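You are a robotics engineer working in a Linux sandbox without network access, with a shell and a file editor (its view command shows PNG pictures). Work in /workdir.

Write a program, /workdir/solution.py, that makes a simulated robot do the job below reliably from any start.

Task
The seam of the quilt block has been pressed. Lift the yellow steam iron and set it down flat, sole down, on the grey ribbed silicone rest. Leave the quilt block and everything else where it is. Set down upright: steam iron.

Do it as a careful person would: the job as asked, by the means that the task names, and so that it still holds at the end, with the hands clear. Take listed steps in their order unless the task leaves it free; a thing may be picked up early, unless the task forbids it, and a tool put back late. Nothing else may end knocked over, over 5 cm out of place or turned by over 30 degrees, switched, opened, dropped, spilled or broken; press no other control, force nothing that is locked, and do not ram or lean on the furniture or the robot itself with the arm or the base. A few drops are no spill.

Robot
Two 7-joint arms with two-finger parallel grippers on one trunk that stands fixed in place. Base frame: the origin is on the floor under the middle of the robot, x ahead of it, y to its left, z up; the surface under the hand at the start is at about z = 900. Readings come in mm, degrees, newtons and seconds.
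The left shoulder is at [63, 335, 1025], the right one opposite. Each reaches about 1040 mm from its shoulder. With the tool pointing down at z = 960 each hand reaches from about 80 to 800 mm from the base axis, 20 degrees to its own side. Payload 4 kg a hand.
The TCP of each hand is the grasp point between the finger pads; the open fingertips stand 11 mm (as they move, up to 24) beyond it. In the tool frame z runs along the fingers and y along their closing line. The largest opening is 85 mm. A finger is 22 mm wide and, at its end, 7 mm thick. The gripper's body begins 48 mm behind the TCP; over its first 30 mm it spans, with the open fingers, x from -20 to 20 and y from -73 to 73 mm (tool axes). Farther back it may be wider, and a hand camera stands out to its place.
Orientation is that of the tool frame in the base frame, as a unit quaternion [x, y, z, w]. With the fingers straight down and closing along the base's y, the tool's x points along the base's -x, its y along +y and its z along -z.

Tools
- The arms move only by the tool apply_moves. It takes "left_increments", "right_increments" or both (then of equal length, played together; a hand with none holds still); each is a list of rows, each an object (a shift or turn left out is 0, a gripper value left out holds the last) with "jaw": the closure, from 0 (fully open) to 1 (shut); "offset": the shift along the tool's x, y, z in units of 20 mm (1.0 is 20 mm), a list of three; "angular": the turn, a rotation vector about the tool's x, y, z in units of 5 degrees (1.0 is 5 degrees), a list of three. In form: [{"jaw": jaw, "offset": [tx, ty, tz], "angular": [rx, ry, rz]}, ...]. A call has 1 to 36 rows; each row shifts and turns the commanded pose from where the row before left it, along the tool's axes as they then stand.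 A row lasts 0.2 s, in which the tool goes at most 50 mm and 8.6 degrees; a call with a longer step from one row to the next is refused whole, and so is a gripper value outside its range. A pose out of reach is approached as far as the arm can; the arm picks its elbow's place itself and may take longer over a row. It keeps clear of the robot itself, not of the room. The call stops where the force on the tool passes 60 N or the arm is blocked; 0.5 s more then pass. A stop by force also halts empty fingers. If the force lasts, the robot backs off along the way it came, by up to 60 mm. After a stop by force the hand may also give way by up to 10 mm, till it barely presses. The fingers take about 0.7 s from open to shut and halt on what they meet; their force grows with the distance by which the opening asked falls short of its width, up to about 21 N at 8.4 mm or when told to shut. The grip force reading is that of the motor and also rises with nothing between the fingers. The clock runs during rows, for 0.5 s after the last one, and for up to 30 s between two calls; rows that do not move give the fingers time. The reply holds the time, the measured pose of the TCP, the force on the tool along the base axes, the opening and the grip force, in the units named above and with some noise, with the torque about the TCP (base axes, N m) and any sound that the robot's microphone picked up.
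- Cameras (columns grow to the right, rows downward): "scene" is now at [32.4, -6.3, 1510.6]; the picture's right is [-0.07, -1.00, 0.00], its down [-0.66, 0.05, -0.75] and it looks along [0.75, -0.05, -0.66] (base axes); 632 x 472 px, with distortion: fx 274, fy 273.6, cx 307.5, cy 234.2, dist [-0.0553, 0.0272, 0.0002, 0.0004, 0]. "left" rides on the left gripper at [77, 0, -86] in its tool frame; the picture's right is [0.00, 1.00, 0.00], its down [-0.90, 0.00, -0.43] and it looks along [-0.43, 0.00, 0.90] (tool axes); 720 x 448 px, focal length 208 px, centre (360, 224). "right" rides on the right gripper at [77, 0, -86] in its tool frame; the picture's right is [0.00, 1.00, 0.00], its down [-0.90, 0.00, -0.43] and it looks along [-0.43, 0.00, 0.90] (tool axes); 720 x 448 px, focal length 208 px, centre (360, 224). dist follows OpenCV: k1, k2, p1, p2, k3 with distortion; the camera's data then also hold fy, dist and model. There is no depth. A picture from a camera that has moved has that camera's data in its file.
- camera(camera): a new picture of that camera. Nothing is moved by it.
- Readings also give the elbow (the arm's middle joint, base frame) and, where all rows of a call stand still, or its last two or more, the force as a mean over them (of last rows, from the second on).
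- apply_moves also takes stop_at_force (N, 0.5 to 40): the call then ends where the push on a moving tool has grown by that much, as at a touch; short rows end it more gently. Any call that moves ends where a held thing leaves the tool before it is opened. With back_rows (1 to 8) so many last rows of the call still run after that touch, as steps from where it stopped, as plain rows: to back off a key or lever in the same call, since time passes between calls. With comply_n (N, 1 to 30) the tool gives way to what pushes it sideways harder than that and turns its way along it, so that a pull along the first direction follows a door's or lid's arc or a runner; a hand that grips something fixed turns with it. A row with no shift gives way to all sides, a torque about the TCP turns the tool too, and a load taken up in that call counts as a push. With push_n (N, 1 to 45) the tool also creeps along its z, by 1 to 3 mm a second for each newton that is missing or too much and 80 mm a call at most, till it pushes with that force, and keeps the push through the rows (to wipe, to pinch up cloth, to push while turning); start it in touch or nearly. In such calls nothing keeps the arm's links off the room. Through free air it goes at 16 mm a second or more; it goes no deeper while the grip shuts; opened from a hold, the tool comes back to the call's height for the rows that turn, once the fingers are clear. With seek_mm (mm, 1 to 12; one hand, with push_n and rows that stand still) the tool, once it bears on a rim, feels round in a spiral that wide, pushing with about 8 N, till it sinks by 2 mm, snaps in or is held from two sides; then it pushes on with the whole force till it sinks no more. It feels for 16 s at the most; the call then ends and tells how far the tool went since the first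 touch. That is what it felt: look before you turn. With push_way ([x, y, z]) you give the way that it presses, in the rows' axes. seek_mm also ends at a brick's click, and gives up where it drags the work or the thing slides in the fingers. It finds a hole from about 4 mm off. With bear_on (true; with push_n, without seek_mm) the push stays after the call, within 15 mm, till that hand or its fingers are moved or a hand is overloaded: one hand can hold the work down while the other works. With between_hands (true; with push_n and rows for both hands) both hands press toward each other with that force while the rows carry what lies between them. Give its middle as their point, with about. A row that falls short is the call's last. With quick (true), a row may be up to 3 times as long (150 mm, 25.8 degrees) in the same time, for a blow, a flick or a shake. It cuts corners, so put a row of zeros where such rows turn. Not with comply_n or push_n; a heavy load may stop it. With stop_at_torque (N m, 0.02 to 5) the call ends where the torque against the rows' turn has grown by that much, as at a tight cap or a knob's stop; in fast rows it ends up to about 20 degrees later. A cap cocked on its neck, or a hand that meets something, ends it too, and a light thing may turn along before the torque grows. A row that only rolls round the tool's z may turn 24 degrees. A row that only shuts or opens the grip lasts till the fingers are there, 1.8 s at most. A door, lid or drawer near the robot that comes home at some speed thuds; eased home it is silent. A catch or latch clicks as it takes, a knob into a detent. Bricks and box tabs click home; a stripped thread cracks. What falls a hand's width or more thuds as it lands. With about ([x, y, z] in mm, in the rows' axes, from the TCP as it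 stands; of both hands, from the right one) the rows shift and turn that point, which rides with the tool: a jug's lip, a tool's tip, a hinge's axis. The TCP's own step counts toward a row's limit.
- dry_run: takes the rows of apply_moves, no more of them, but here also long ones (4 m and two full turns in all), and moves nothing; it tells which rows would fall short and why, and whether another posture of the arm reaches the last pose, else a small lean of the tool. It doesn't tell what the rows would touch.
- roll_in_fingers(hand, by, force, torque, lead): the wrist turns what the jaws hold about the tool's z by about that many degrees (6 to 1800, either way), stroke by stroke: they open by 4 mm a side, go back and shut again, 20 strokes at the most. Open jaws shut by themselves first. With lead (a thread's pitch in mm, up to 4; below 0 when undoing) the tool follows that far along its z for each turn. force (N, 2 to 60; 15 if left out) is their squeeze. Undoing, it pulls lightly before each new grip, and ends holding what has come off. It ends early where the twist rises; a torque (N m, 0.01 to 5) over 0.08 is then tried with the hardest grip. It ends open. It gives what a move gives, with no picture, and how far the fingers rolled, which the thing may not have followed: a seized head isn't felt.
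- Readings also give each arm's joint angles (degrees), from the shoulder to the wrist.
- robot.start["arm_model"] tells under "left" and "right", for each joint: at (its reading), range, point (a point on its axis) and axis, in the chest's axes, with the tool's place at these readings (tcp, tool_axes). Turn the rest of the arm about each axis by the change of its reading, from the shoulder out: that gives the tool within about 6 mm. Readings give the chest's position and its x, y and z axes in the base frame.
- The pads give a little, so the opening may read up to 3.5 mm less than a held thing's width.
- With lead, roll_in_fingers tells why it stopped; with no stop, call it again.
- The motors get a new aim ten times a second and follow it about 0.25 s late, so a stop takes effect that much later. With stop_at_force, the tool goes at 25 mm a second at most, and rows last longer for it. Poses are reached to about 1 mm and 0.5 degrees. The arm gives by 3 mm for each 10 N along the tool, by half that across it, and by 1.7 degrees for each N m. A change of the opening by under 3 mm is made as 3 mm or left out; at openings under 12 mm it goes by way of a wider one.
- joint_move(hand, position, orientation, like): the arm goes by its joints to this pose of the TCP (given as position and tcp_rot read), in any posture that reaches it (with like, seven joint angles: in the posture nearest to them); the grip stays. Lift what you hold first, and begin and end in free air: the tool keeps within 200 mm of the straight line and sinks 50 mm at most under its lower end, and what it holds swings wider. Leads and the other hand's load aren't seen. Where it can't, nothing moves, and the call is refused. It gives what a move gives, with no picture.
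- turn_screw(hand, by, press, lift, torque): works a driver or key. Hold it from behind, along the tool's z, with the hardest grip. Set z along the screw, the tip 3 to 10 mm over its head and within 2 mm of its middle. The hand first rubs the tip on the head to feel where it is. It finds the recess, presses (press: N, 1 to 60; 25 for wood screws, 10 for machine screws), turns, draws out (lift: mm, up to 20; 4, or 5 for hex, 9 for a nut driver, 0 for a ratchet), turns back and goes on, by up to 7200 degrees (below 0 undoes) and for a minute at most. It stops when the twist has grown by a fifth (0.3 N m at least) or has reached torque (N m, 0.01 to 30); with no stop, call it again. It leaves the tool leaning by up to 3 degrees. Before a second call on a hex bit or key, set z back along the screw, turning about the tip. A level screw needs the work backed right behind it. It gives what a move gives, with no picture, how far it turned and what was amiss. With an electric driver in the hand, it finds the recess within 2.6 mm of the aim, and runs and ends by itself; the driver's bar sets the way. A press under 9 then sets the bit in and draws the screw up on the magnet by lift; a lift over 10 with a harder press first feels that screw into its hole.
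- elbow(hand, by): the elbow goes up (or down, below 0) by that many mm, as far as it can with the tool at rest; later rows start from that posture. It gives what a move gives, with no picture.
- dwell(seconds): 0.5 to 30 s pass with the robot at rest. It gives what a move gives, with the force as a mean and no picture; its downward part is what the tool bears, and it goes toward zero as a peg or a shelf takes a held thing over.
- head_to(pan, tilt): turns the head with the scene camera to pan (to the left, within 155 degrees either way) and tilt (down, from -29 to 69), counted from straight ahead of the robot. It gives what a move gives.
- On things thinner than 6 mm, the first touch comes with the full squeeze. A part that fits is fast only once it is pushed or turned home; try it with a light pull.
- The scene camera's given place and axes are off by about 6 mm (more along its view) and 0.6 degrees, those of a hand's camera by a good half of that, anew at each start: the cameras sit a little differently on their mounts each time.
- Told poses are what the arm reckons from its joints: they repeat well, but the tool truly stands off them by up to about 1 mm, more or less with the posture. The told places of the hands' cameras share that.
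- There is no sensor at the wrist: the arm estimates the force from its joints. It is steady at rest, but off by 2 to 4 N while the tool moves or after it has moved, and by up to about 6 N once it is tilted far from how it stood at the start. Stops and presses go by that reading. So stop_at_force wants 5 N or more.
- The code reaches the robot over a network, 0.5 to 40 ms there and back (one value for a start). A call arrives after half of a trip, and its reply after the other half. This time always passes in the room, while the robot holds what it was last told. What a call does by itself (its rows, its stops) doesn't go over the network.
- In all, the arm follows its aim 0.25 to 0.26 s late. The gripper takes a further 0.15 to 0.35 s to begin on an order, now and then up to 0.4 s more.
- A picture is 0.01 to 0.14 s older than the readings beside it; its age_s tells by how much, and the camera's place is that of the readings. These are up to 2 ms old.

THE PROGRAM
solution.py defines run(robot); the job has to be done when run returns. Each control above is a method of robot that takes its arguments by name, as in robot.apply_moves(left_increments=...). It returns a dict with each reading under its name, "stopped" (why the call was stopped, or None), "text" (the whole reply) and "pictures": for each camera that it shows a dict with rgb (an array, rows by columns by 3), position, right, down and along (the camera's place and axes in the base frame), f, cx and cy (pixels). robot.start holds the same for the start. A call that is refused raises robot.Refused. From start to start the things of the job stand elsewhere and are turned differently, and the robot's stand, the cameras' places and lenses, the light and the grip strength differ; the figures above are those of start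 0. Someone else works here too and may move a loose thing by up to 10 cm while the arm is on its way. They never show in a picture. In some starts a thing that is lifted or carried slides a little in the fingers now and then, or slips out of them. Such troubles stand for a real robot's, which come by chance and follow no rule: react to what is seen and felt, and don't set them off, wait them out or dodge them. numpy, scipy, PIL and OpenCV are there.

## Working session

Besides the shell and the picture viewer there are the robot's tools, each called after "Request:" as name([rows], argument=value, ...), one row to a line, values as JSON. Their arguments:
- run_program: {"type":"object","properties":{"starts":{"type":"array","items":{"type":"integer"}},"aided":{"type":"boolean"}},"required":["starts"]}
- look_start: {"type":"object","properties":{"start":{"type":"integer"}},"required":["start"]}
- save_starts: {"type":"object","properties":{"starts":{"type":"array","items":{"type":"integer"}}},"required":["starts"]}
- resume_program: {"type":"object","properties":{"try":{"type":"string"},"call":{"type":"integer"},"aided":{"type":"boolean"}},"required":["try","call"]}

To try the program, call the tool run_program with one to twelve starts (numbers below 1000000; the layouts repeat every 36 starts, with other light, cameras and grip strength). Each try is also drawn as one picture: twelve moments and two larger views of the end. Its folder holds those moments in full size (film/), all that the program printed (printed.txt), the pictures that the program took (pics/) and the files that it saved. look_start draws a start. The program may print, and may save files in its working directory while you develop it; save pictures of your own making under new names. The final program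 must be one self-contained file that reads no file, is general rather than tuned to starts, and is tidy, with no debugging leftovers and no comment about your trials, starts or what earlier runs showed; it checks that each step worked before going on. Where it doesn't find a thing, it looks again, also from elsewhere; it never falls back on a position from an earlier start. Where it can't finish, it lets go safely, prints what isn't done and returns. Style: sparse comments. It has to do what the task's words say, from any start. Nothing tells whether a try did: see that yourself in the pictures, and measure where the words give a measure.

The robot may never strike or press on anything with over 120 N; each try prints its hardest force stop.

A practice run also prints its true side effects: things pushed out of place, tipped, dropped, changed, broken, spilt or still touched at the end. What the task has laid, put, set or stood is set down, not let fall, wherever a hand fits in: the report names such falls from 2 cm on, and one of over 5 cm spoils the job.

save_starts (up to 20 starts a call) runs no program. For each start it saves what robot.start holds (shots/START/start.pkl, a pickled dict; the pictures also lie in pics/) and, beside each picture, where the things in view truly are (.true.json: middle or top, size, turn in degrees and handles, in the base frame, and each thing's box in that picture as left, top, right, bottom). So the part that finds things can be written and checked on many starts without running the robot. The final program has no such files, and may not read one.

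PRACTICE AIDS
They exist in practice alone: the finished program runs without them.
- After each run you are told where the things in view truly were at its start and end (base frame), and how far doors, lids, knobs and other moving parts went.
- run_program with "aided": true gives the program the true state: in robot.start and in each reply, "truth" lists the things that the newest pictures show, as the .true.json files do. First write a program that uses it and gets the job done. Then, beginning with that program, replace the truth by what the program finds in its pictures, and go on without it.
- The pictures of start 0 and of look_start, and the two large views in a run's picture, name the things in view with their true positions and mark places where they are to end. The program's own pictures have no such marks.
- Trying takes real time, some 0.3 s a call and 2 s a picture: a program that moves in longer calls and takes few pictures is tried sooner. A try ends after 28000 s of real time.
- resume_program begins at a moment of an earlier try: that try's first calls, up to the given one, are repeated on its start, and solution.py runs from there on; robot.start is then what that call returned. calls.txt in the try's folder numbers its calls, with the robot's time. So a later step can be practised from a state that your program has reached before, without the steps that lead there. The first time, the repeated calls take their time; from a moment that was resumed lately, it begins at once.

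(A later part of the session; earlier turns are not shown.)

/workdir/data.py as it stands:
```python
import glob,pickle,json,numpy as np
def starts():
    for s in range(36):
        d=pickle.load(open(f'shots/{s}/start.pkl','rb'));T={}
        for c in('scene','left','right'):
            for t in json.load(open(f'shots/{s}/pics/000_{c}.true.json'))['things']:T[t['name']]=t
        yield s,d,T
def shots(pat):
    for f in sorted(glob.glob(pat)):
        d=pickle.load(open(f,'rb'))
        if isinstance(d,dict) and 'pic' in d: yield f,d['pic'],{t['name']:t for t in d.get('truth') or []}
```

```bash
cd /workdir && wc -l p_*.py build.sh mock.py && cat build.sh && cat p_vision.py
```

```text
   33 p_dev.py
  134 p_hand.py
  254 p_job.py
  254 p_vision.py
    5 build.sh
   47 mock.py
  727 total
#!/bin/bash
cd /workdir
if [ "$1" = dev ]; then cat p_vision.py p_hand.py p_job.py p_dev.py > solution.py
else cat p_vision.py p_hand.py p_job.py | grep -v '#DEBUG' > solution.py; fi
python -m py_compile solution.py && wc -l solution.py
"""Lift the steam iron off the quilt block and set it down flat on its silicone rest.

Lengths are mm, angles degrees. A pose is (x, y, z, yaw, pitch, roll); that of the iron is
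taken at the middle of its handle, so a hand with the iron's pose grips it from straight above.
"""
import cv2
import numpy as np
from scipy.optimize import least_squares
from scipy.spatial.transform import Rotation

TABLE_Z = 900.0
REST_Z = TABLE_Z + 6
REST_HALF = np.array([150.0, 72.5])

# The iron in its own axes (to the nose, to the left, up from the sole).
GRIP = np.array([-19.0, 0, 126])
NOSE, HEEL = np.array([148.0, 0, 0]), np.array([-118.0, 0, 0])
MIDDLE = np.array([12.0, 0, 0])

# Left halves of its convex parts, each with how yellow it looks.
YELLOW, BEIGE, WHITE = 255, 76, 0
BODY = [
    (YELLOW, [(147, 0, 13), (127, 17, 14), (95, 34, 14), (56, 47, 14), (10, 56, 13), (-52, 59, 13),
              (-109, 50, 14), (-142, 39, 12), (-147, 0, 19), (-145, 28, 59), (-148, 0, 65),
              (-61, 0, 78), (46, 0, 80), (108, 12, 68), (-51, 51, 53), (39, 44, 45)]),
    (BEIGE, [(-79, 54, 46), (-30, 54, 42), (29, 50, 41), (71, 38, 44), (42, 10, 76), (-51, 8, 77),
             (-10, 43, 57)])]
POST_AND_DIAL = [
    (YELLOW, [(-140, 29, 54), (-104, 35, 62), (-97, 21, 128), (-108, 21, 142), (-142, 22, 135),
              (-149, 7, 132)]),
    (WHITE, [(-146, 0, 144), (-139, 16, 145), (-124, 20, 149), (-110, 16, 151), (-106, 0, 153),
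             (-105, 10, 144), (-123, 20, 141), (-140, 10, 141)])]
HANDLE = [
    (YELLOW, [(-102, 12, 117), (-102, 16, 132), (-40, 15, 126), (45, 12, 116), (45, 13, 128),
              (-40, 6, 137)]),
    (YELLOW, [(14, 17, 128), (47, 22, 128), (69, 16, 115), (82, 19, 65), (61, 16, 77), (40, 18, 112)]),
    (BEIGE, [(-88, 14, 137), (-88, 5, 140), (-30, 11, 135), (-30, 3, 138), (16, 13, 134), (14, 6, 136)]),
    (WHITE, [(50, 16, 133), (60, 16, 126)]),
    (WHITE, [(20, 16, 142), (25, 20, 142), (37, 16, 139), (21, 19, 133), (36, 18, 134)])]
FILLER_LID = [
    (WHITE, [(77, 0, 113), (78, 17, 111), (92, 24, 109), (110, 16, 104), (113, 0, 102), (113, 7, 74),
             (98, 21, 78), (78, 14, 76)])]
MIRROR = np.array([1, -1, 1])
UP = np.array([0.0, 0, 1])


def heading(angle):
    return np.array([np.cos(np.radians(angle)), np.sin(np.radians(angle)), 0.0])


def wrap(angle, period=360):
    return (angle + period / 2) % period - period / 2


def turn_of(pose):
    return Rotation.from_euler('ZXY', [pose[3], -pose[5], -pose[4]], degrees=True).as_matrix()


def point_of(iron, point):
    return iron[:3] + turn_of(iron) @ (point - GRIP)


def plane_grid(xs, ys, z):
    x, y = np.meshgrid(xs, ys)
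    return np.dstack([x, y, np.full(x.shape, z)])


class Picture:
    """A white-balanced picture that is read at points of the room."""

    def __init__(self, data):
        self.data = data
        self.eye = np.array(data['position'], float)
        self.error = 8.0 if 'dist' in data else 3.0
        rgb = cv2.GaussianBlur(data['rgb'].astype(np.float32), (0, 0), 0.6)
        some = rgb.reshape(-1, 3)[::7]
        top = some.max(1)
        pale = (top < 250) & (some.min(1) > 0.7 * top)
        pale &= top >= np.median(top[pale])
        cast = np.median(some[pale] / some[pale].mean(1, keepdims=True), 0)
        red, green, blue = (rgb / cast).astype(np.float32).transpose(2, 0, 1)
        white = np.float32(np.percentile(green, 85))
        self.warmth = (red - blue) / (red + 8)
        self.hue = (green - blue) / np.maximum(red - blue, 1)
        self.yellow = np.clip((self.warmth - 0.1) / 0.35, 0, 1) * np.clip((self.hue - 0.44) / 0.08, 0, 1)
        self.light = green / white
        self.unhidden = (cv2.erode(red, np.ones((3, 3))) > 0.27 * white).astype(np.float32)

    def read(self, layer, points):
        d = self.data
        ray = points - self.eye
        depth = np.maximum(ray @ d['along'], 1e-3)
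        x, y = np.clip(ray @ d['right'] / depth, -3, 3), np.clip(ray @ d['down'] / depth, -3, 3)
        k1, k2, p1, p2, k3 = d.get('dist', [0] * 5)
        r = x * x + y * y
        gain = 1 + k1 * r + k2 * r ** 2 + k3 * r ** 3
        column = d['f'] * (x * gain + 2 * p1 * x * y + p2 * (r + 2 * x * x)) + d['cx'] - 0.5
        row = d.get('fy', d['f']) * (y * gain + p1 * (r + 2 * y * y) + 2 * p2 * x * y) + d['cy'] - 0.5
        return cv2.remap(layer, column.astype(np.float32), row.astype(np.float32), cv2.INTER_LINEAR)


class IronView:
    """The part of a picture round a pose of the iron, to be compared with a painting of it."""
    SIZE = 220

    def __init__(self, picture, iron):
        self.eye = picture.eye
        sight = point_of(iron, 70 * UP) - self.eye
        distance = np.linalg.norm(sight)
        right = np.cross(picture.data['down'], sight)
        self.axes = np.array([v / np.linalg.norm(v) for v in (right, np.cross(sight, right), sight)])
        self.focal = np.sqrt(max(distance ** 2 - 1e4, 1e4)) / 2
        ticks = (np.arange(self.SIZE) - (self.SIZE - 1) / 2) / self.focal
        points = self.eye + 100 * plane_grid(ticks, ticks, 1.0) @ self.axes
        self.yellow = picture.read(picture.yellow, points)
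        self.unhidden = picture.read(picture.unhidden, points)

    def paint(self, iron):
        turn = turn_of(iron)
        eye = turn.T @ (self.eye - iron[:3]) + GRIP
        far_side = MIRROR ** int(eye[1] > 0)
        parts = [(tint, half * side) for side in (far_side, far_side * MIRROR) for tint, half in BODY]
        for group in sorted((POST_AND_DIAL, HANDLE, FILLER_LID),
                            key=lambda group: -abs(np.mean(group[0][1], 0)[0] - eye[0])):
            parts += [(tint, np.vstack([half, half * MIRROR])) for tint, half in group]
        canvas = np.zeros((2 * self.SIZE, 2 * self.SIZE), np.uint8)
        for tint, corners in parts:
            seen = (corners - eye) @ (self.axes @ turn).T
            pixels = seen[:, :2] / np.maximum(seen[:, 2:], 5) * 2 * self.focal + self.SIZE - 0.5
            cv2.fillConvexPoly(canvas, cv2.convexHull((pixels * 16).astype(np.int32)), tint, cv2.LINE_AA, 4)
        return cv2.resize(canvas, (self.SIZE, self.SIZE), interpolation=cv2.INTER_AREA) / np.float32(255)

    def misfit(self, iron, blur):
        stride = int(blur)
        difference = (self.paint(iron) - self.yellow) * self.unhidden
        return cv2.GaussianBlur(difference, (0, 0), blur)[::stride, ::stride].ravel()

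    def fit(self, guess, doubt, blurs):
        iron, prior = guess.copy(), 1 / np.array(doubt, float) ** 2
        for blur in blurs:
            steps = blur * np.array([0.5, 0.5, 0.5, 0.3, 0.3, 0.5])
            for _ in range(7):
                misfit = self.misfit(iron, blur)
                slopes = np.array([(self.misfit(iron + d, blur) - self.misfit(iron - d, blur)) / (2 * d.sum())
                                   for d in np.diag(steps)])
                weighted = slopes * int(blur) ** 2 / (1 + (misfit / 0.3) ** 2)
                change = np.linalg.solve(weighted @ slopes.T + np.diag(prior),
                                         weighted @ misfit + prior * (iron - guess))
                iron -= change
                if np.abs(change / steps).max() < 0.15:
                    break
        return iron

    def likeness(self, iron):
        painted = self.paint(iron)
        judged = (cv2.dilate(painted, np.ones((13, 13))) > 0.1) & (self.unhidden > 0.5)
        if painted[judged].sum() < 0.25 * painted.sum() or self.yellow[judged].std() < 0.05:
            return 0.0
        return np.corrcoef(painted[judged], self.yellow[judged])[0, 1]


def track_iron(picture, guess, doubt=(10, 10, 10, 5, 5, 3)):
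    """The iron's pose if the picture shows it near the guess, else None."""
    iron = IronView(picture, guess).fit(guess, doubt, (6, 3))
    view = IronView(picture, iron)
    iron = view.fit(iron, doubt, (1.5,))
    return iron if view.likeness(iron) > 0.75 else None


def search_iron(picture):
    """The iron's pose, wherever it stands on the table, else None."""
    grid = plane_grid(np.arange(150, 1150, 5.0), np.arange(-700, 700, 5.0), TABLE_Z + 80)
    yellow = picture.read(picture.yellow * (picture.hue > 0.54) * picture.unhidden, grid)
    blobs = cv2.GaussianBlur(yellow, (0, 0), 14) - cv2.GaussianBlur(yellow, (0, 0), 35)
    for _ in range(4):
        row, column = np.unravel_index(blobs.argmax(), blobs.shape)
        cv2.circle(blobs, (int(column), int(row)), 30, -1, -1)
        guesses = [np.r_[grid[row, column] + 60 * UP, yaw, 0, 0] for yaw in range(-150, 210, 30)]
        view = IronView(picture, guesses[0])
        fits = [view.fit(guess, (20, 20, 3, 10, 0.5, 0.5), (10, 5)) for guess in guesses]
        iron = track_iron(picture, max(fits, key=view.likeness))
        if iron is not None:
            return iron
    return None


def mat_and_table(picture, points):
    """How much the points look like the dark grey mat, and like the bare table."""
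    light, grey = picture.read(picture.light, points), np.abs(picture.read(picture.warmth, points)) < 0.13
    light = light / max(np.percentile(light, 85), 0.3)
    return grey * (light > 0.24) * np.clip((0.76 - light) / 0.1, 0, 1), grey * np.clip((light - 0.7) / 0.1, 0, 1)


def search_rest(pictures, centre, radius):
    """The likeliest (x, y, yaw) of a dark mat with bare table round it."""
    ticks = np.arange(-radius - 190, radius + 191, 5.0)
    grid = plane_grid(centre[0] + ticks, centre[1] + ticks, REST_Z)
    mat, table = np.sum([mat_and_table(picture, grid) for picture in pictures], 0).astype(np.float32)
    local = plane_grid(np.arange(-190, 191, 5.0), np.arange(-190, 191, 5.0), 0.0)
    best, rest = -np.inf, None
    for yaw in range(-180, 0, 3):
        out = np.maximum(np.abs(local @ heading(yaw)) - REST_HALF[0], np.abs(local @ heading(yaw + 90)) - REST_HALF[1])
        rim = np.where(np.abs(out) < 20, -np.sign(out), 0).astype(np.float32)
        score = (cv2.matchTemplate(mat, rim + np.float32(0.2) * (out < 0) - (out > 0) * np.abs(rim), cv2.TM_CCORR)
                 - cv2.matchTemplate(table, (out < 0) + np.float32(0.3) * rim, cv2.TM_CCORR))
        row, column = np.unravel_index(score.argmax(), score.shape)
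        if score[row, column] > best:
            best, rest = score[row, column], np.r_[grid[row + 38, column + 38, :2], yaw]
    return rest


def rest_edges(picture, rest):
    """Points (x, y, side) near the outline of the rest where mat meets table."""
    found = []
    for side in range(4):
        normal, tangent = heading(rest[2] + 90 * side), heading(rest[2] + 90 * side + 90)
        middle = np.r_[rest[:2], REST_Z] + REST_HALF[side % 2] * normal
        if (picture.eye - middle) @ normal > 0:
            middle[2] = TABLE_Z
        span = REST_HALF[1 - side % 2] - 20
        points = middle + plane_grid(np.arange(-24.0, 25), np.arange(-span, span, 5), 0.0) @ [normal, tangent, UP]
        light, warmth = picture.read(picture.light, points), picture.read(picture.warmth, points)
        for line, level, warm in zip(points, light, warmth):
            at = int(np.argmax(level[10:] - level[:-10]))
            inner, outer = level[at], level[at + 10]
            if outer > 0.55 and 0.25 < inner / outer < 0.8 and np.abs(warm[at:at + 11]).max() < 0.15:
                share = np.clip((level[at:at + 11] - inner) / (outer - inner), 0, 1)
                x, y, _ = line[at] + normal * (10.5 - share.sum())
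                found.append((x, y, side))
    return np.array(found).reshape(-1, 3)


def find_rest(pictures, centre, radius):
    """The rest's (x, y, yaw), its yaw pointing to the robot's right, else None."""
    rest = search_rest(pictures, centre, radius)
    edges = [rest_edges(picture, rest) for picture in pictures]
    owner = np.concatenate([np.full(len(points), i) for i, points in enumerate(edges)])
    points, sides = np.vstack(edges)[:, :2], np.vstack(edges)[:, 2].astype(int)
    doubts = np.array([(picture.error, picture.error, 0.008) for picture in pictures])

    def gaps(values):
        # Each camera may see the table a little shifted and scaled.
        errors = (values[3:].reshape(-1, 3) * doubts)[owner]
        normals = np.array([heading(values[2] + 90 * side)[:2] for side in range(4)])[sides]
        outward = ((points - errors[:, :2] - values[:2]) * normals).sum(1)
        return outward - REST_HALF[sides % 2] * (1 + errors[:, 2])

    fit = np.r_[rest, np.zeros(doubts.size)]
    for width in (10, 6, 4, 3, 2, 2):
        weights = 0.5 / (1 + (gaps(fit) / width) ** 2)
        fit = least_squares(lambda values: np.r_[weights * gaps(values), values[3:]], fit).x
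    close = sides[np.abs(gaps(fit)) < 3]
    log('   rest', np.bincount(close, minlength=4), len(sides), fit[3:].round(1)) #DEBUG
    return fit[:3] if (close % 2 == 0).sum() >= 8 and (close % 2 == 1).sum() >= 22 else None
```

```bash
cd /workdir && cat p_hand.py && cat p_dev.py
```

```text
FINGERS_DOWN = np.diag([1.0, -1, -1])
UPPER_ARM, FOREARM, WRIST_TO_TCP = 420.8, 314.4, 309.5
IRON_WEIGHT = 14.5
CLEAR_Z = TABLE_Z + 250


def tool_axes(pose):
    return turn_of(pose) @ FINGERS_DOWN


def pose_from(position, turn, near_yaw):
    yaw, roll, pitch = Rotation.from_matrix(turn).as_euler('ZXY', degrees=True)
    return np.r_[position, near_yaw + wrap(yaw - near_yaw), -pitch, -roll]


def shifted(pose, shift):
    return np.r_[pose[:3] + shift, pose[3:]]


def backed_off(pose, distance):
    return shifted(pose, -distance * tool_axes(pose)[:, 2])


def in_steps(start, poses, step, turn):
    steps = []
    for pose in poses:
        change = pose - start
        count = int(max(np.linalg.norm(change[:3]) / step, np.abs(change[3:]).sum() / turn) + 0.999)
        steps += [start + change * (i + 1) / count for i in range(count)]
        start = pose
    return steps


class Hand:
    def __init__(self, robot, readings, side):
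        self.robot, self.readings, self.side = robot, readings, side
        self.sign = 1 if side == 'right' else -1
        self.shoulder = np.add(robot.start['arm_model'][side]['point'][1], robot.start['chest position'])
        self.loaded = False

    def reading(self, name):
        return self.readings[f'{self.side}_{name}']

    def bearing(self, pose):
        return np.degrees(np.arctan2(pose[1] - self.shoulder[1], pose[0] - self.shoulder[0]))

    def pose(self):
        """The hand's pose, its yaw counted through the wrist's range."""
        position = np.array(self.reading('position'), float)
        turn = Rotation.from_quat(self.reading('tcp_rot')).as_matrix() @ FINGERS_DOWN
        return pose_from(position, turn, self.bearing(position) + self.sign * (self.reading('joint angles')[6] + 5))

    def strain(self, pose):
        """Wrist distance, wrist bend, and shoulder torque (N m) when holding the iron."""
        fingers = tool_axes(pose)[:, 2]
        wrist = pose[:3] - WRIST_TO_TCP * fingers - self.shoulder
        distance = np.linalg.norm(wrist)
        out = wrist / distance
        across = (UP - out[2] * out) / np.hypot(out[0], out[1])
        along = min((UPPER_ARM ** 2 - FOREARM ** 2 + distance ** 2) / (2 * distance), UPPER_ARM)
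        elbow = along * out + np.sqrt(UPPER_ARM ** 2 - along ** 2) * across
        bend = np.degrees(np.arccos(np.clip((wrist - elbow) @ fingers / FOREARM, -1, 1)))
        moment = 9.81 * (1.98 * elbow + 3.04 * wrist + 330 * fingers) + IRON_WEIGHT * (pose[:3] - self.shoulder)
        return distance, bend, np.hypot(moment[0], moment[1]) / 1000

    def reaches(self, pose):
        distance, bend, _ = self.strain(pose)
        return distance < 720 and bend < 112

    def bears(self, pose):
        return self.strain(pose)[2] < 34.5

    def within_reach(self, pose, loaded):
        """The pose, drawn toward the shoulder as far as the arm needs it."""
        for _ in range(100):
            if self.reaches(pose) and (not loaded or self.bears(pose)):
                break
            pose = shifted(pose, -3 * heading(self.bearing(backed_off(pose, WRIST_TO_TCP))))
        return np.r_[pose[:3], self.bearing(pose) + np.clip(pose[3] - self.bearing(pose), -162, 162), pose[4:]]

    def leaning(self, position, yaw, roll):
        """A hand pose over the handle whose fingers lean away from the shoulder."""
        bearing = self.bearing(position)
        yaw = np.clip(yaw, bearing - 158, bearing + 158)
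        return np.r_[position, yaw, np.clip(45 * np.cos(np.radians(yaw - bearing)), -27, 29), roll]

    def move(self, poses, step=35, turn=8, exact=False, **options):
        """Go through the poses; False if the arm was stopped or fell behind."""
        pose = self.pose()
        way = in_steps(pose, poses, step, turn)
        if not exact:
            way = in_steps(pose, [self.within_reach(p, self.loaded) for p in way], 1.3 * step, turn)
        for first in range(0, len(way), 36):
            rows = []
            for goal in way[first:first + 36]:
                axes = tool_axes(pose)
                spin = Rotation.from_matrix(axes.T @ tool_axes(goal)).as_rotvec(degrees=True)
                rows.append({'offset': (axes.T @ (goal - pose)[:3] / 20).tolist(), 'angular': (spin / 5).tolist()})
                pose = goal
            self.play(rows, **options)
            miss = self.pose() - pose
            log('  move', self.side, self.readings['time'], self.pose().round(0), 'miss', miss.round(0), 'F', self.reading('wrist_force'), 'w', self.reading('grip_width'), np.round(self.strain(self.pose())), self.readings['stopped'] or '') #DEBUG
            if self.readings['stopped'] or np.linalg.norm(miss[:3]) > 20 or np.abs(miss[3:]).max() > 5:
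                return False
        return True

    def play(self, rows, **options):
        self.readings.update(self.robot.apply_moves(**{f'{self.side}_increments': rows}, **options))

    def travel(self, goal):
        """Go to the goal with empty fingers, high and on the robot's side of the table."""
        for _ in range(3):
            pose = self.pose()
            if np.abs(pose - self.within_reach(goal, False)).max() < 12:
                return True
            way = [np.r_[min(p[0], 540), p[1], max(p[2], CLEAR_Z), p[3:]] for p in (pose, goal)]
            if self.move([np.r_[pose[:2], max(pose[2], CLEAR_Z - 30), pose[3:]]] + way + [goal]):
                return True
        return False

    def grip(self):
        self.play([{'jaw': 1}, {}])
        self.loaded = True
        return self.holds()

    def holds(self):
        return self.loaded and 28 < self.reading('grip_width') < 42

    def release(self):
        self.play([{'jaw': 0}, {}])
        self.loaded = False
        self.move([backed_off(self.pose(), 80)], step=15)


import pickle
np.set_printoptions(suppress=True, linewidth=200)
_T = {}
_LOG = open('log.txt', 'w')
def log(*a):
    print(*a, file=_LOG, flush=True)
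def _true():
    t = _T['steam iron']; c = np.array(t['centre'], float); p = np.r_[c, t['yaw'], 0, 0]
    if t['tilt'] > 0:
        d = np.array(t['handles'][0]) - c; u = heading(p[3])
        p[4] = np.degrees(np.arctan2(-d @ u, d[2])) - 30; p[5] = np.degrees(np.arcsin(d @ [-u[1], u[0], 0] / 58))
    p[:3] = c + turn_of(p) @ (GRIP - [0, 0, 71]); return p
def err(iron, rest):
    o = ''
    if iron is not None and 'steam iron' in _T:
        p = _true(); d = iron - p; d[:3] = turn_of(p).T @ d[:3]; o += f" ironerr {d.round(1)} tilt {_T['steam iron']['tilt']}"
    if rest is not None and 'silicone iron rest' in _T:
        t = _T['silicone iron rest']; o += f" resterr {np.r_[rest[:2] - t['centre'][:2], wrap(rest[2] - t['yaw'] - 90, 180)].round(1)}"
    return o
class _Spy:
    def __init__(s, r): s.r = r; s.n = 0
    def __getattr__(s, n): return getattr(s.r, n)
    def camera(s, camera):
        r = s.r.camera(camera=camera); s.n += 1
        _T.update({t['name']: t for t in r.get('truth') or []})
        pickle.dump({'pic': r['pictures'][camera], 'truth': list(_T.values())}, open(f'{s.n:02d}_{camera}.pkl', 'wb'))
        log(f'   [{s.n} {camera}]')
        return r
_run = run
def run(robot):
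    _run(_Spy(robot))
```

```bash
cd /workdir && cat p_job.py
```

```text
class Trouble(Exception):
    """The job can't go on."""


def place_on(rest):
    """The pose of the iron when it stands on the rest, with its cord away from the robot."""
    turn = turn_of(np.r_[0, 0, 0, rest[2], 0, 0])
    return np.r_[np.r_[rest[:2], REST_Z] + turn @ (GRIP - MIDDLE), rest[2], 0, 0]


class Job:
    def __init__(self, robot):
        self.robot = robot
        readings = dict(robot.start)
        self.left, self.right = Hand(robot, readings, 'left'), Hand(robot, readings, 'right')
        self.rest = self.origin = None

    def picture(self, camera):
        return Picture(self.robot.camera(camera=camera)['pictures'][camera])

    def other(self, hand):
        return self.left if hand is self.right else self.right

    def stand_by(self, hand):
        """Keep the hand off its own end of the rest, with its camera on it."""
        x, y, yaw = (350, -130 * hand.sign, -90) if self.rest is None else self.rest
        position = np.array([x, y, CLEAR_Z]) + 280 * hand.sign * heading(yaw) + 90 * heading(yaw + 90)
        return hand.travel(np.r_[position, yaw + 90 + 90 * hand.sign, 45, 15 * hand.sign])

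    def views(self):
        """Pictures of the table, from more and more places."""
        for pan, tilt in ((0, 48), (-25, 42), (25, 42), (0, 60)):
            self.robot.head_to(pan=pan, tilt=tilt)
            yield self.picture('scene')
        self.robot.head_to(pan=0, tilt=48)
        for hand in (self.left, self.right):
            yield self.picture(hand.side)

    def survey(self):
        """Find the rest and the iron afresh; returns the iron's pose."""
        rest = iron = None
        for picture in self.views():
            if rest is None:
                rest = find_rest([picture], (450, 50), 450)
            if iron is None:
                iron = search_iron(picture)
            if rest is not None and iron is not None:
                log('survey', iron.round(0), rest.round(0), err(iron, rest)) #DEBUG
                self.rest = rest
                return iron
        raise Trouble(f"the {'iron' if iron is None else 'rest'} is nowhere to be seen")

    def find_rest_by(self, iron, pictures):
        """Find the rest again, with each camera set right by where it sees the iron."""
        for picture in pictures:
            seen = track_iron(picture, iron)
            log('   align', None if seen is None else (seen - iron).round(1)) #DEBUG
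            if seen is not None and np.linalg.norm((seen - iron)[:3]) < 35:
                picture.eye, picture.error = picture.eye + (iron - seen)[:3], 2.0
        rest = find_rest(pictures, self.rest, 140)
        log('  rest', None if rest is None else rest.round(0), err(None, rest)) #DEBUG
        return rest

    def is_placed(self, iron):
        """Whether the iron stands flat and squarely on the rest."""
        if np.linalg.norm((iron - place_on(self.rest))[:3]) > 45:
            return False
        pictures = [self.picture(camera) for camera in ('scene', 'left', 'right')]
        seen = [pose for pose in (track_iron(picture, iron) for picture in pictures) if pose is not None]
        log('  views', [err(p, None) for p in seen]) #DEBUG
        iron = np.mean(seen or [iron], 0)
        iron[2] = REST_Z + GRIP[2]
        rest = self.find_rest_by(iron, pictures)
        if rest is not None:
            self.rest = rest
        miss = iron - place_on(self.rest)
        along, across, _ = turn_of(iron).T @ miss[:3]
        log('check', round(along, 1), round(across, 1), miss[3:].round(1)) #DEBUG
        return abs(along) < 15 and abs(across) < 10 and abs(wrap(miss[3])) < 4 and np.hypot(*miss[4:]) < 2

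    @staticmethod
    def landing(hand, goal, roll):
        """The hand pose at the goal, or else as near to it along the rest as the arm can bear."""
        for short in range(0, 300, 5):
            pose = hand.leaning(goal[:3] + short * hand.sign * heading(goal[3]), goal[3], roll)
            if hand.bears(pose) and hand.reaches(pose) and hand.reaches(shifted(pose, 30 * UP)):
                return pose
        return hand.within_reach(hand.leaning(goal[:3], goal[3], roll), True)

    def plan_grasp(self, iron, hands):
        """The hand, grasp and sideways lean with which the iron gets nearest to its place."""
        goal, plans = place_on(self.rest), []
        for hand in hands:
            for roll in range(-36, 38, 2):
                lean = np.r_[0, 0, 0, 0, hand.leaning(iron[:3], iron[3], roll)[4:]]
                grasp = pose_from(iron[:3], turn_of(iron) @ turn_of(lean), hand.bearing(iron))
                if not hand.reaches(grasp) or abs(grasp[3] - hand.bearing(grasp)) > 160:
                    continue
                if hand is self.left and not (hand.bears(grasp) and abs(wrap(iron[3] - goal[3])) < 40):
                    continue
                short = np.linalg.norm((self.landing(hand, goal, roll) - goal)[:3])
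                cost = short + abs(roll) + hand.strain(grasp)[2] + 40 * (not hand.reaches(backed_off(grasp, 40)))
                plans.append((cost, hand, grasp, roll))
        if not plans or np.hypot(*iron[4:]) > 35:
            raise Trouble("the iron's handle is out of reach")
        return min(plans, key=lambda plan: plan[0])[1:]

    def pick(self, iron):
        """Grip the handle; returns the hand and its sideways lean, or None."""
        hand, grasp, roll = self.plan_grasp(iron, (self.left, self.right))
        self.stand_by(self.other(hand))
        if not hand.travel(backed_off(grasp, 100)):
            return None
        for distance in (100, 0):
            seen = track_iron(self.picture(hand.side), iron)
            log('  hand view', None if seen is None else seen.round(0), err(seen, None)) #DEBUG
            if seen is None or np.linalg.norm((seen - iron)[:2]) > (45 if distance else 8):
                hand.move([backed_off(hand.pose(), 100 - distance)], step=15)
                return None
            if distance:
                iron = seen
                _, grasp, roll = self.plan_grasp(iron, (hand,))
                if not (hand.move([backed_off(grasp, 60)], step=15)
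                        and hand.move([grasp], step=10, exact=True, stop_at_force=15)):
                    hand.release()
                    return None
        if not hand.grip():
            hand.release()
            return None
        return hand, roll

    def held_iron(self, hand):
        """The iron's pose in the fingers, where it may have swung or slid."""
        pose, picture = hand.pose(), self.picture(hand.side)
        for pitch in (0, -12, 12, -24, 24):
            iron = track_iron(picture, np.r_[pose[:4], pitch, 0])
            if iron is not None and np.linalg.norm((iron - pose)[:3]) < 50:
                closing = tool_axes(pose)[:, 1]
                iron = shifted(iron, closing * (closing @ (pose - iron)[:3]))
                log('  held', iron.round(0), (turn_of(iron).T @ (pose - iron)[:3]).round(0), err(iron, None)) #DEBUG
                return iron
        log('  held: not seen') #DEBUG
        return np.r_[pose[:4], 0, 0]

    def lift(self, hand):
        """Take the weight, draw the iron in to where the arm can bear it, and raise it."""
        start = shifted(hand.pose(), 10 * UP)
        near = start.copy()
        while not hand.bears(near) and near[0] > 300:
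            near[0] -= 5
        raised = shifted(near, [-30 * (near[0] < start[0]), 0, 12])
        return hand.move([start, near, raised], step=8, exact=True) and hand.holds()

    def swing(self, hand, roll):
        """Turn the iron into line with the rest, out where its cord stays behind the rest."""
        x, y, z, first_yaw = self.origin[:4]
        turn = self.rest[2] - first_yaw
        stages = [(190, 0, 0), (260, 50, 0.37), (290, 80, 0.68), (290, 100, 1)]
        pose = hand.pose()
        way = [hand.leaning([x - back, y - aside, z + 20], first_yaw + share * turn, roll)
               for back, aside, share in stages]
        way = [p for p in way if p[3] < pose[3] - 15 or p[0] < pose[0] - 30]
        return hand.move([np.r_[pose[:2], z + 20, pose[3:]]] + way, step=15, turn=5) and hand.holds()

    def bring_over(self, hand, roll):
        """Carry the iron over the rest, wherever that now is; returns its hand pose there, or None."""
        for _ in range(6):
            observer = self.other(hand)
            self.stand_by(observer)
            pose, iron = hand.pose(), self.held_iron(hand)
            rest = self.find_rest_by(iron, [self.picture('scene'), self.picture(observer.side)])
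            if rest is None:
                raise Trouble('the rest is no longer to be seen')
            self.rest = rest
            goal = place_on(rest)
            along, _, height = turn_of(iron).T @ (pose - iron)[:3]
            landing = self.landing(hand, shifted(goal, along * heading(goal[3]) + height * UP), roll)
            toe = NOSE if iron[4] < 0 else HEEL
            lever = pose[:3] - point_of(iron, toe)
            flat = np.r_[0, 0, 0, pose[3], 0, 0]
            tilted = lever - turn_of(flat) @ (GRIP + [along, 0, height] - toe)
            hover = shifted(landing, tilted + 20 * UP)
            miss = hand.within_reach(hover, True) - pose
            log('over', landing.round(0), 'short', np.linalg.norm((landing - goal)[:2]).round(0), 'tilted', tilted.round(0), 'miss', miss.round(0)) #DEBUG
            if np.linalg.norm(miss[:2]) < 12 and abs(miss[3]) < 3:
                return hover, landing
            way = [hover]
            if np.linalg.norm(miss[:2]) > 60:
                nose, far = heading(goal[3]), heading(goal[3] + 90)
                ahead = np.clip((pose[:3] - hover[:3]) @ nose - 40, 0, 300)
                stops = [hover[:3] + 40 * far + distance * nose for distance in (ahead, 0)]
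                way = [hand.leaning(np.r_[min(x, max(pose[0], hover[0]) + 20), y, max(z, pose[2] if d else 0)], goal[3], roll)
                       for (x, y, z), d in zip(stops, (1, 0))] + way
            if not (hand.move(way, step=15, turn=5) and hand.holds()):
                return None
        return None

    def set_down(self, hand, hover, landing):
        """Lower the iron onto its low end and let it settle about that, until the rest bears it."""
        hanging = hand.reading('wrist_force')[2]
        hand.move([hover, shifted(hover, -12 * UP)], step=8, exact=True)
        way = [shifted(hover, -20 * UP), landing, shifted(landing, -15 * UP)]
        for _ in range(4):
            hand.move([p for p in way if p[2] < hand.pose()[2]], step=4, exact=True, stop_at_force=11)
            borne = hand.reading('wrist_force')[2] - hanging
            pitch = self.held_iron(hand)[4]
            log('down', round(borne, 1), round(pitch, 1), (hand.pose() - landing).round(0)) #DEBUG
            if not hand.holds() or (borne > 8 and abs(pitch) < 2.5) or borne > 30:
                break

    def do(self):
        for hand in (self.left, self.right):
            self.stand_by(hand)
        for _ in range(8):
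            iron = self.survey()
            if self.is_placed(iron):
                return
            held = self.pick(iron)
            if held:
                hand, roll = held
                if self.origin is None:
                    self.origin = hand.pose()
                carried = self.lift(hand)
                if carried and abs(wrap(iron[3] - self.rest[2])) > 40:
                    carried = self.swing(hand, roll)
                poses = self.bring_over(hand, roll) if carried else None
                if poses:
                    self.set_down(hand, *poses)
                self.let_go(hand)
            for hand in (self.left, self.right):
                self.stand_by(hand)
        if not self.is_placed(self.survey()):
            raise Trouble('the iron would not stand squarely on the rest')

    def let_go(self, hand):
        """Open the hand, once whatever lies below bears the iron."""
        if hand.holds() and hand.reading('wrist_force')[2] < -8:
            pose = hand.pose()
            hand.move([np.r_[pose[:2], TABLE_Z + GRIP[2] - 15, pose[3:]]], step=5, exact=True, stop_at_force=11)
        hand.release()


def run(robot):
    job = Job(robot)
    try:
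        job.do()
        print('The iron stands flat on its rest.')
    except (Trouble, robot.Refused) as reason:
        for hand in (job.left, job.right):
            if hand.loaded:
                job.let_go(hand)
        print(f'Not done: the iron is not confirmed to stand on its rest, because {reason}.')
```

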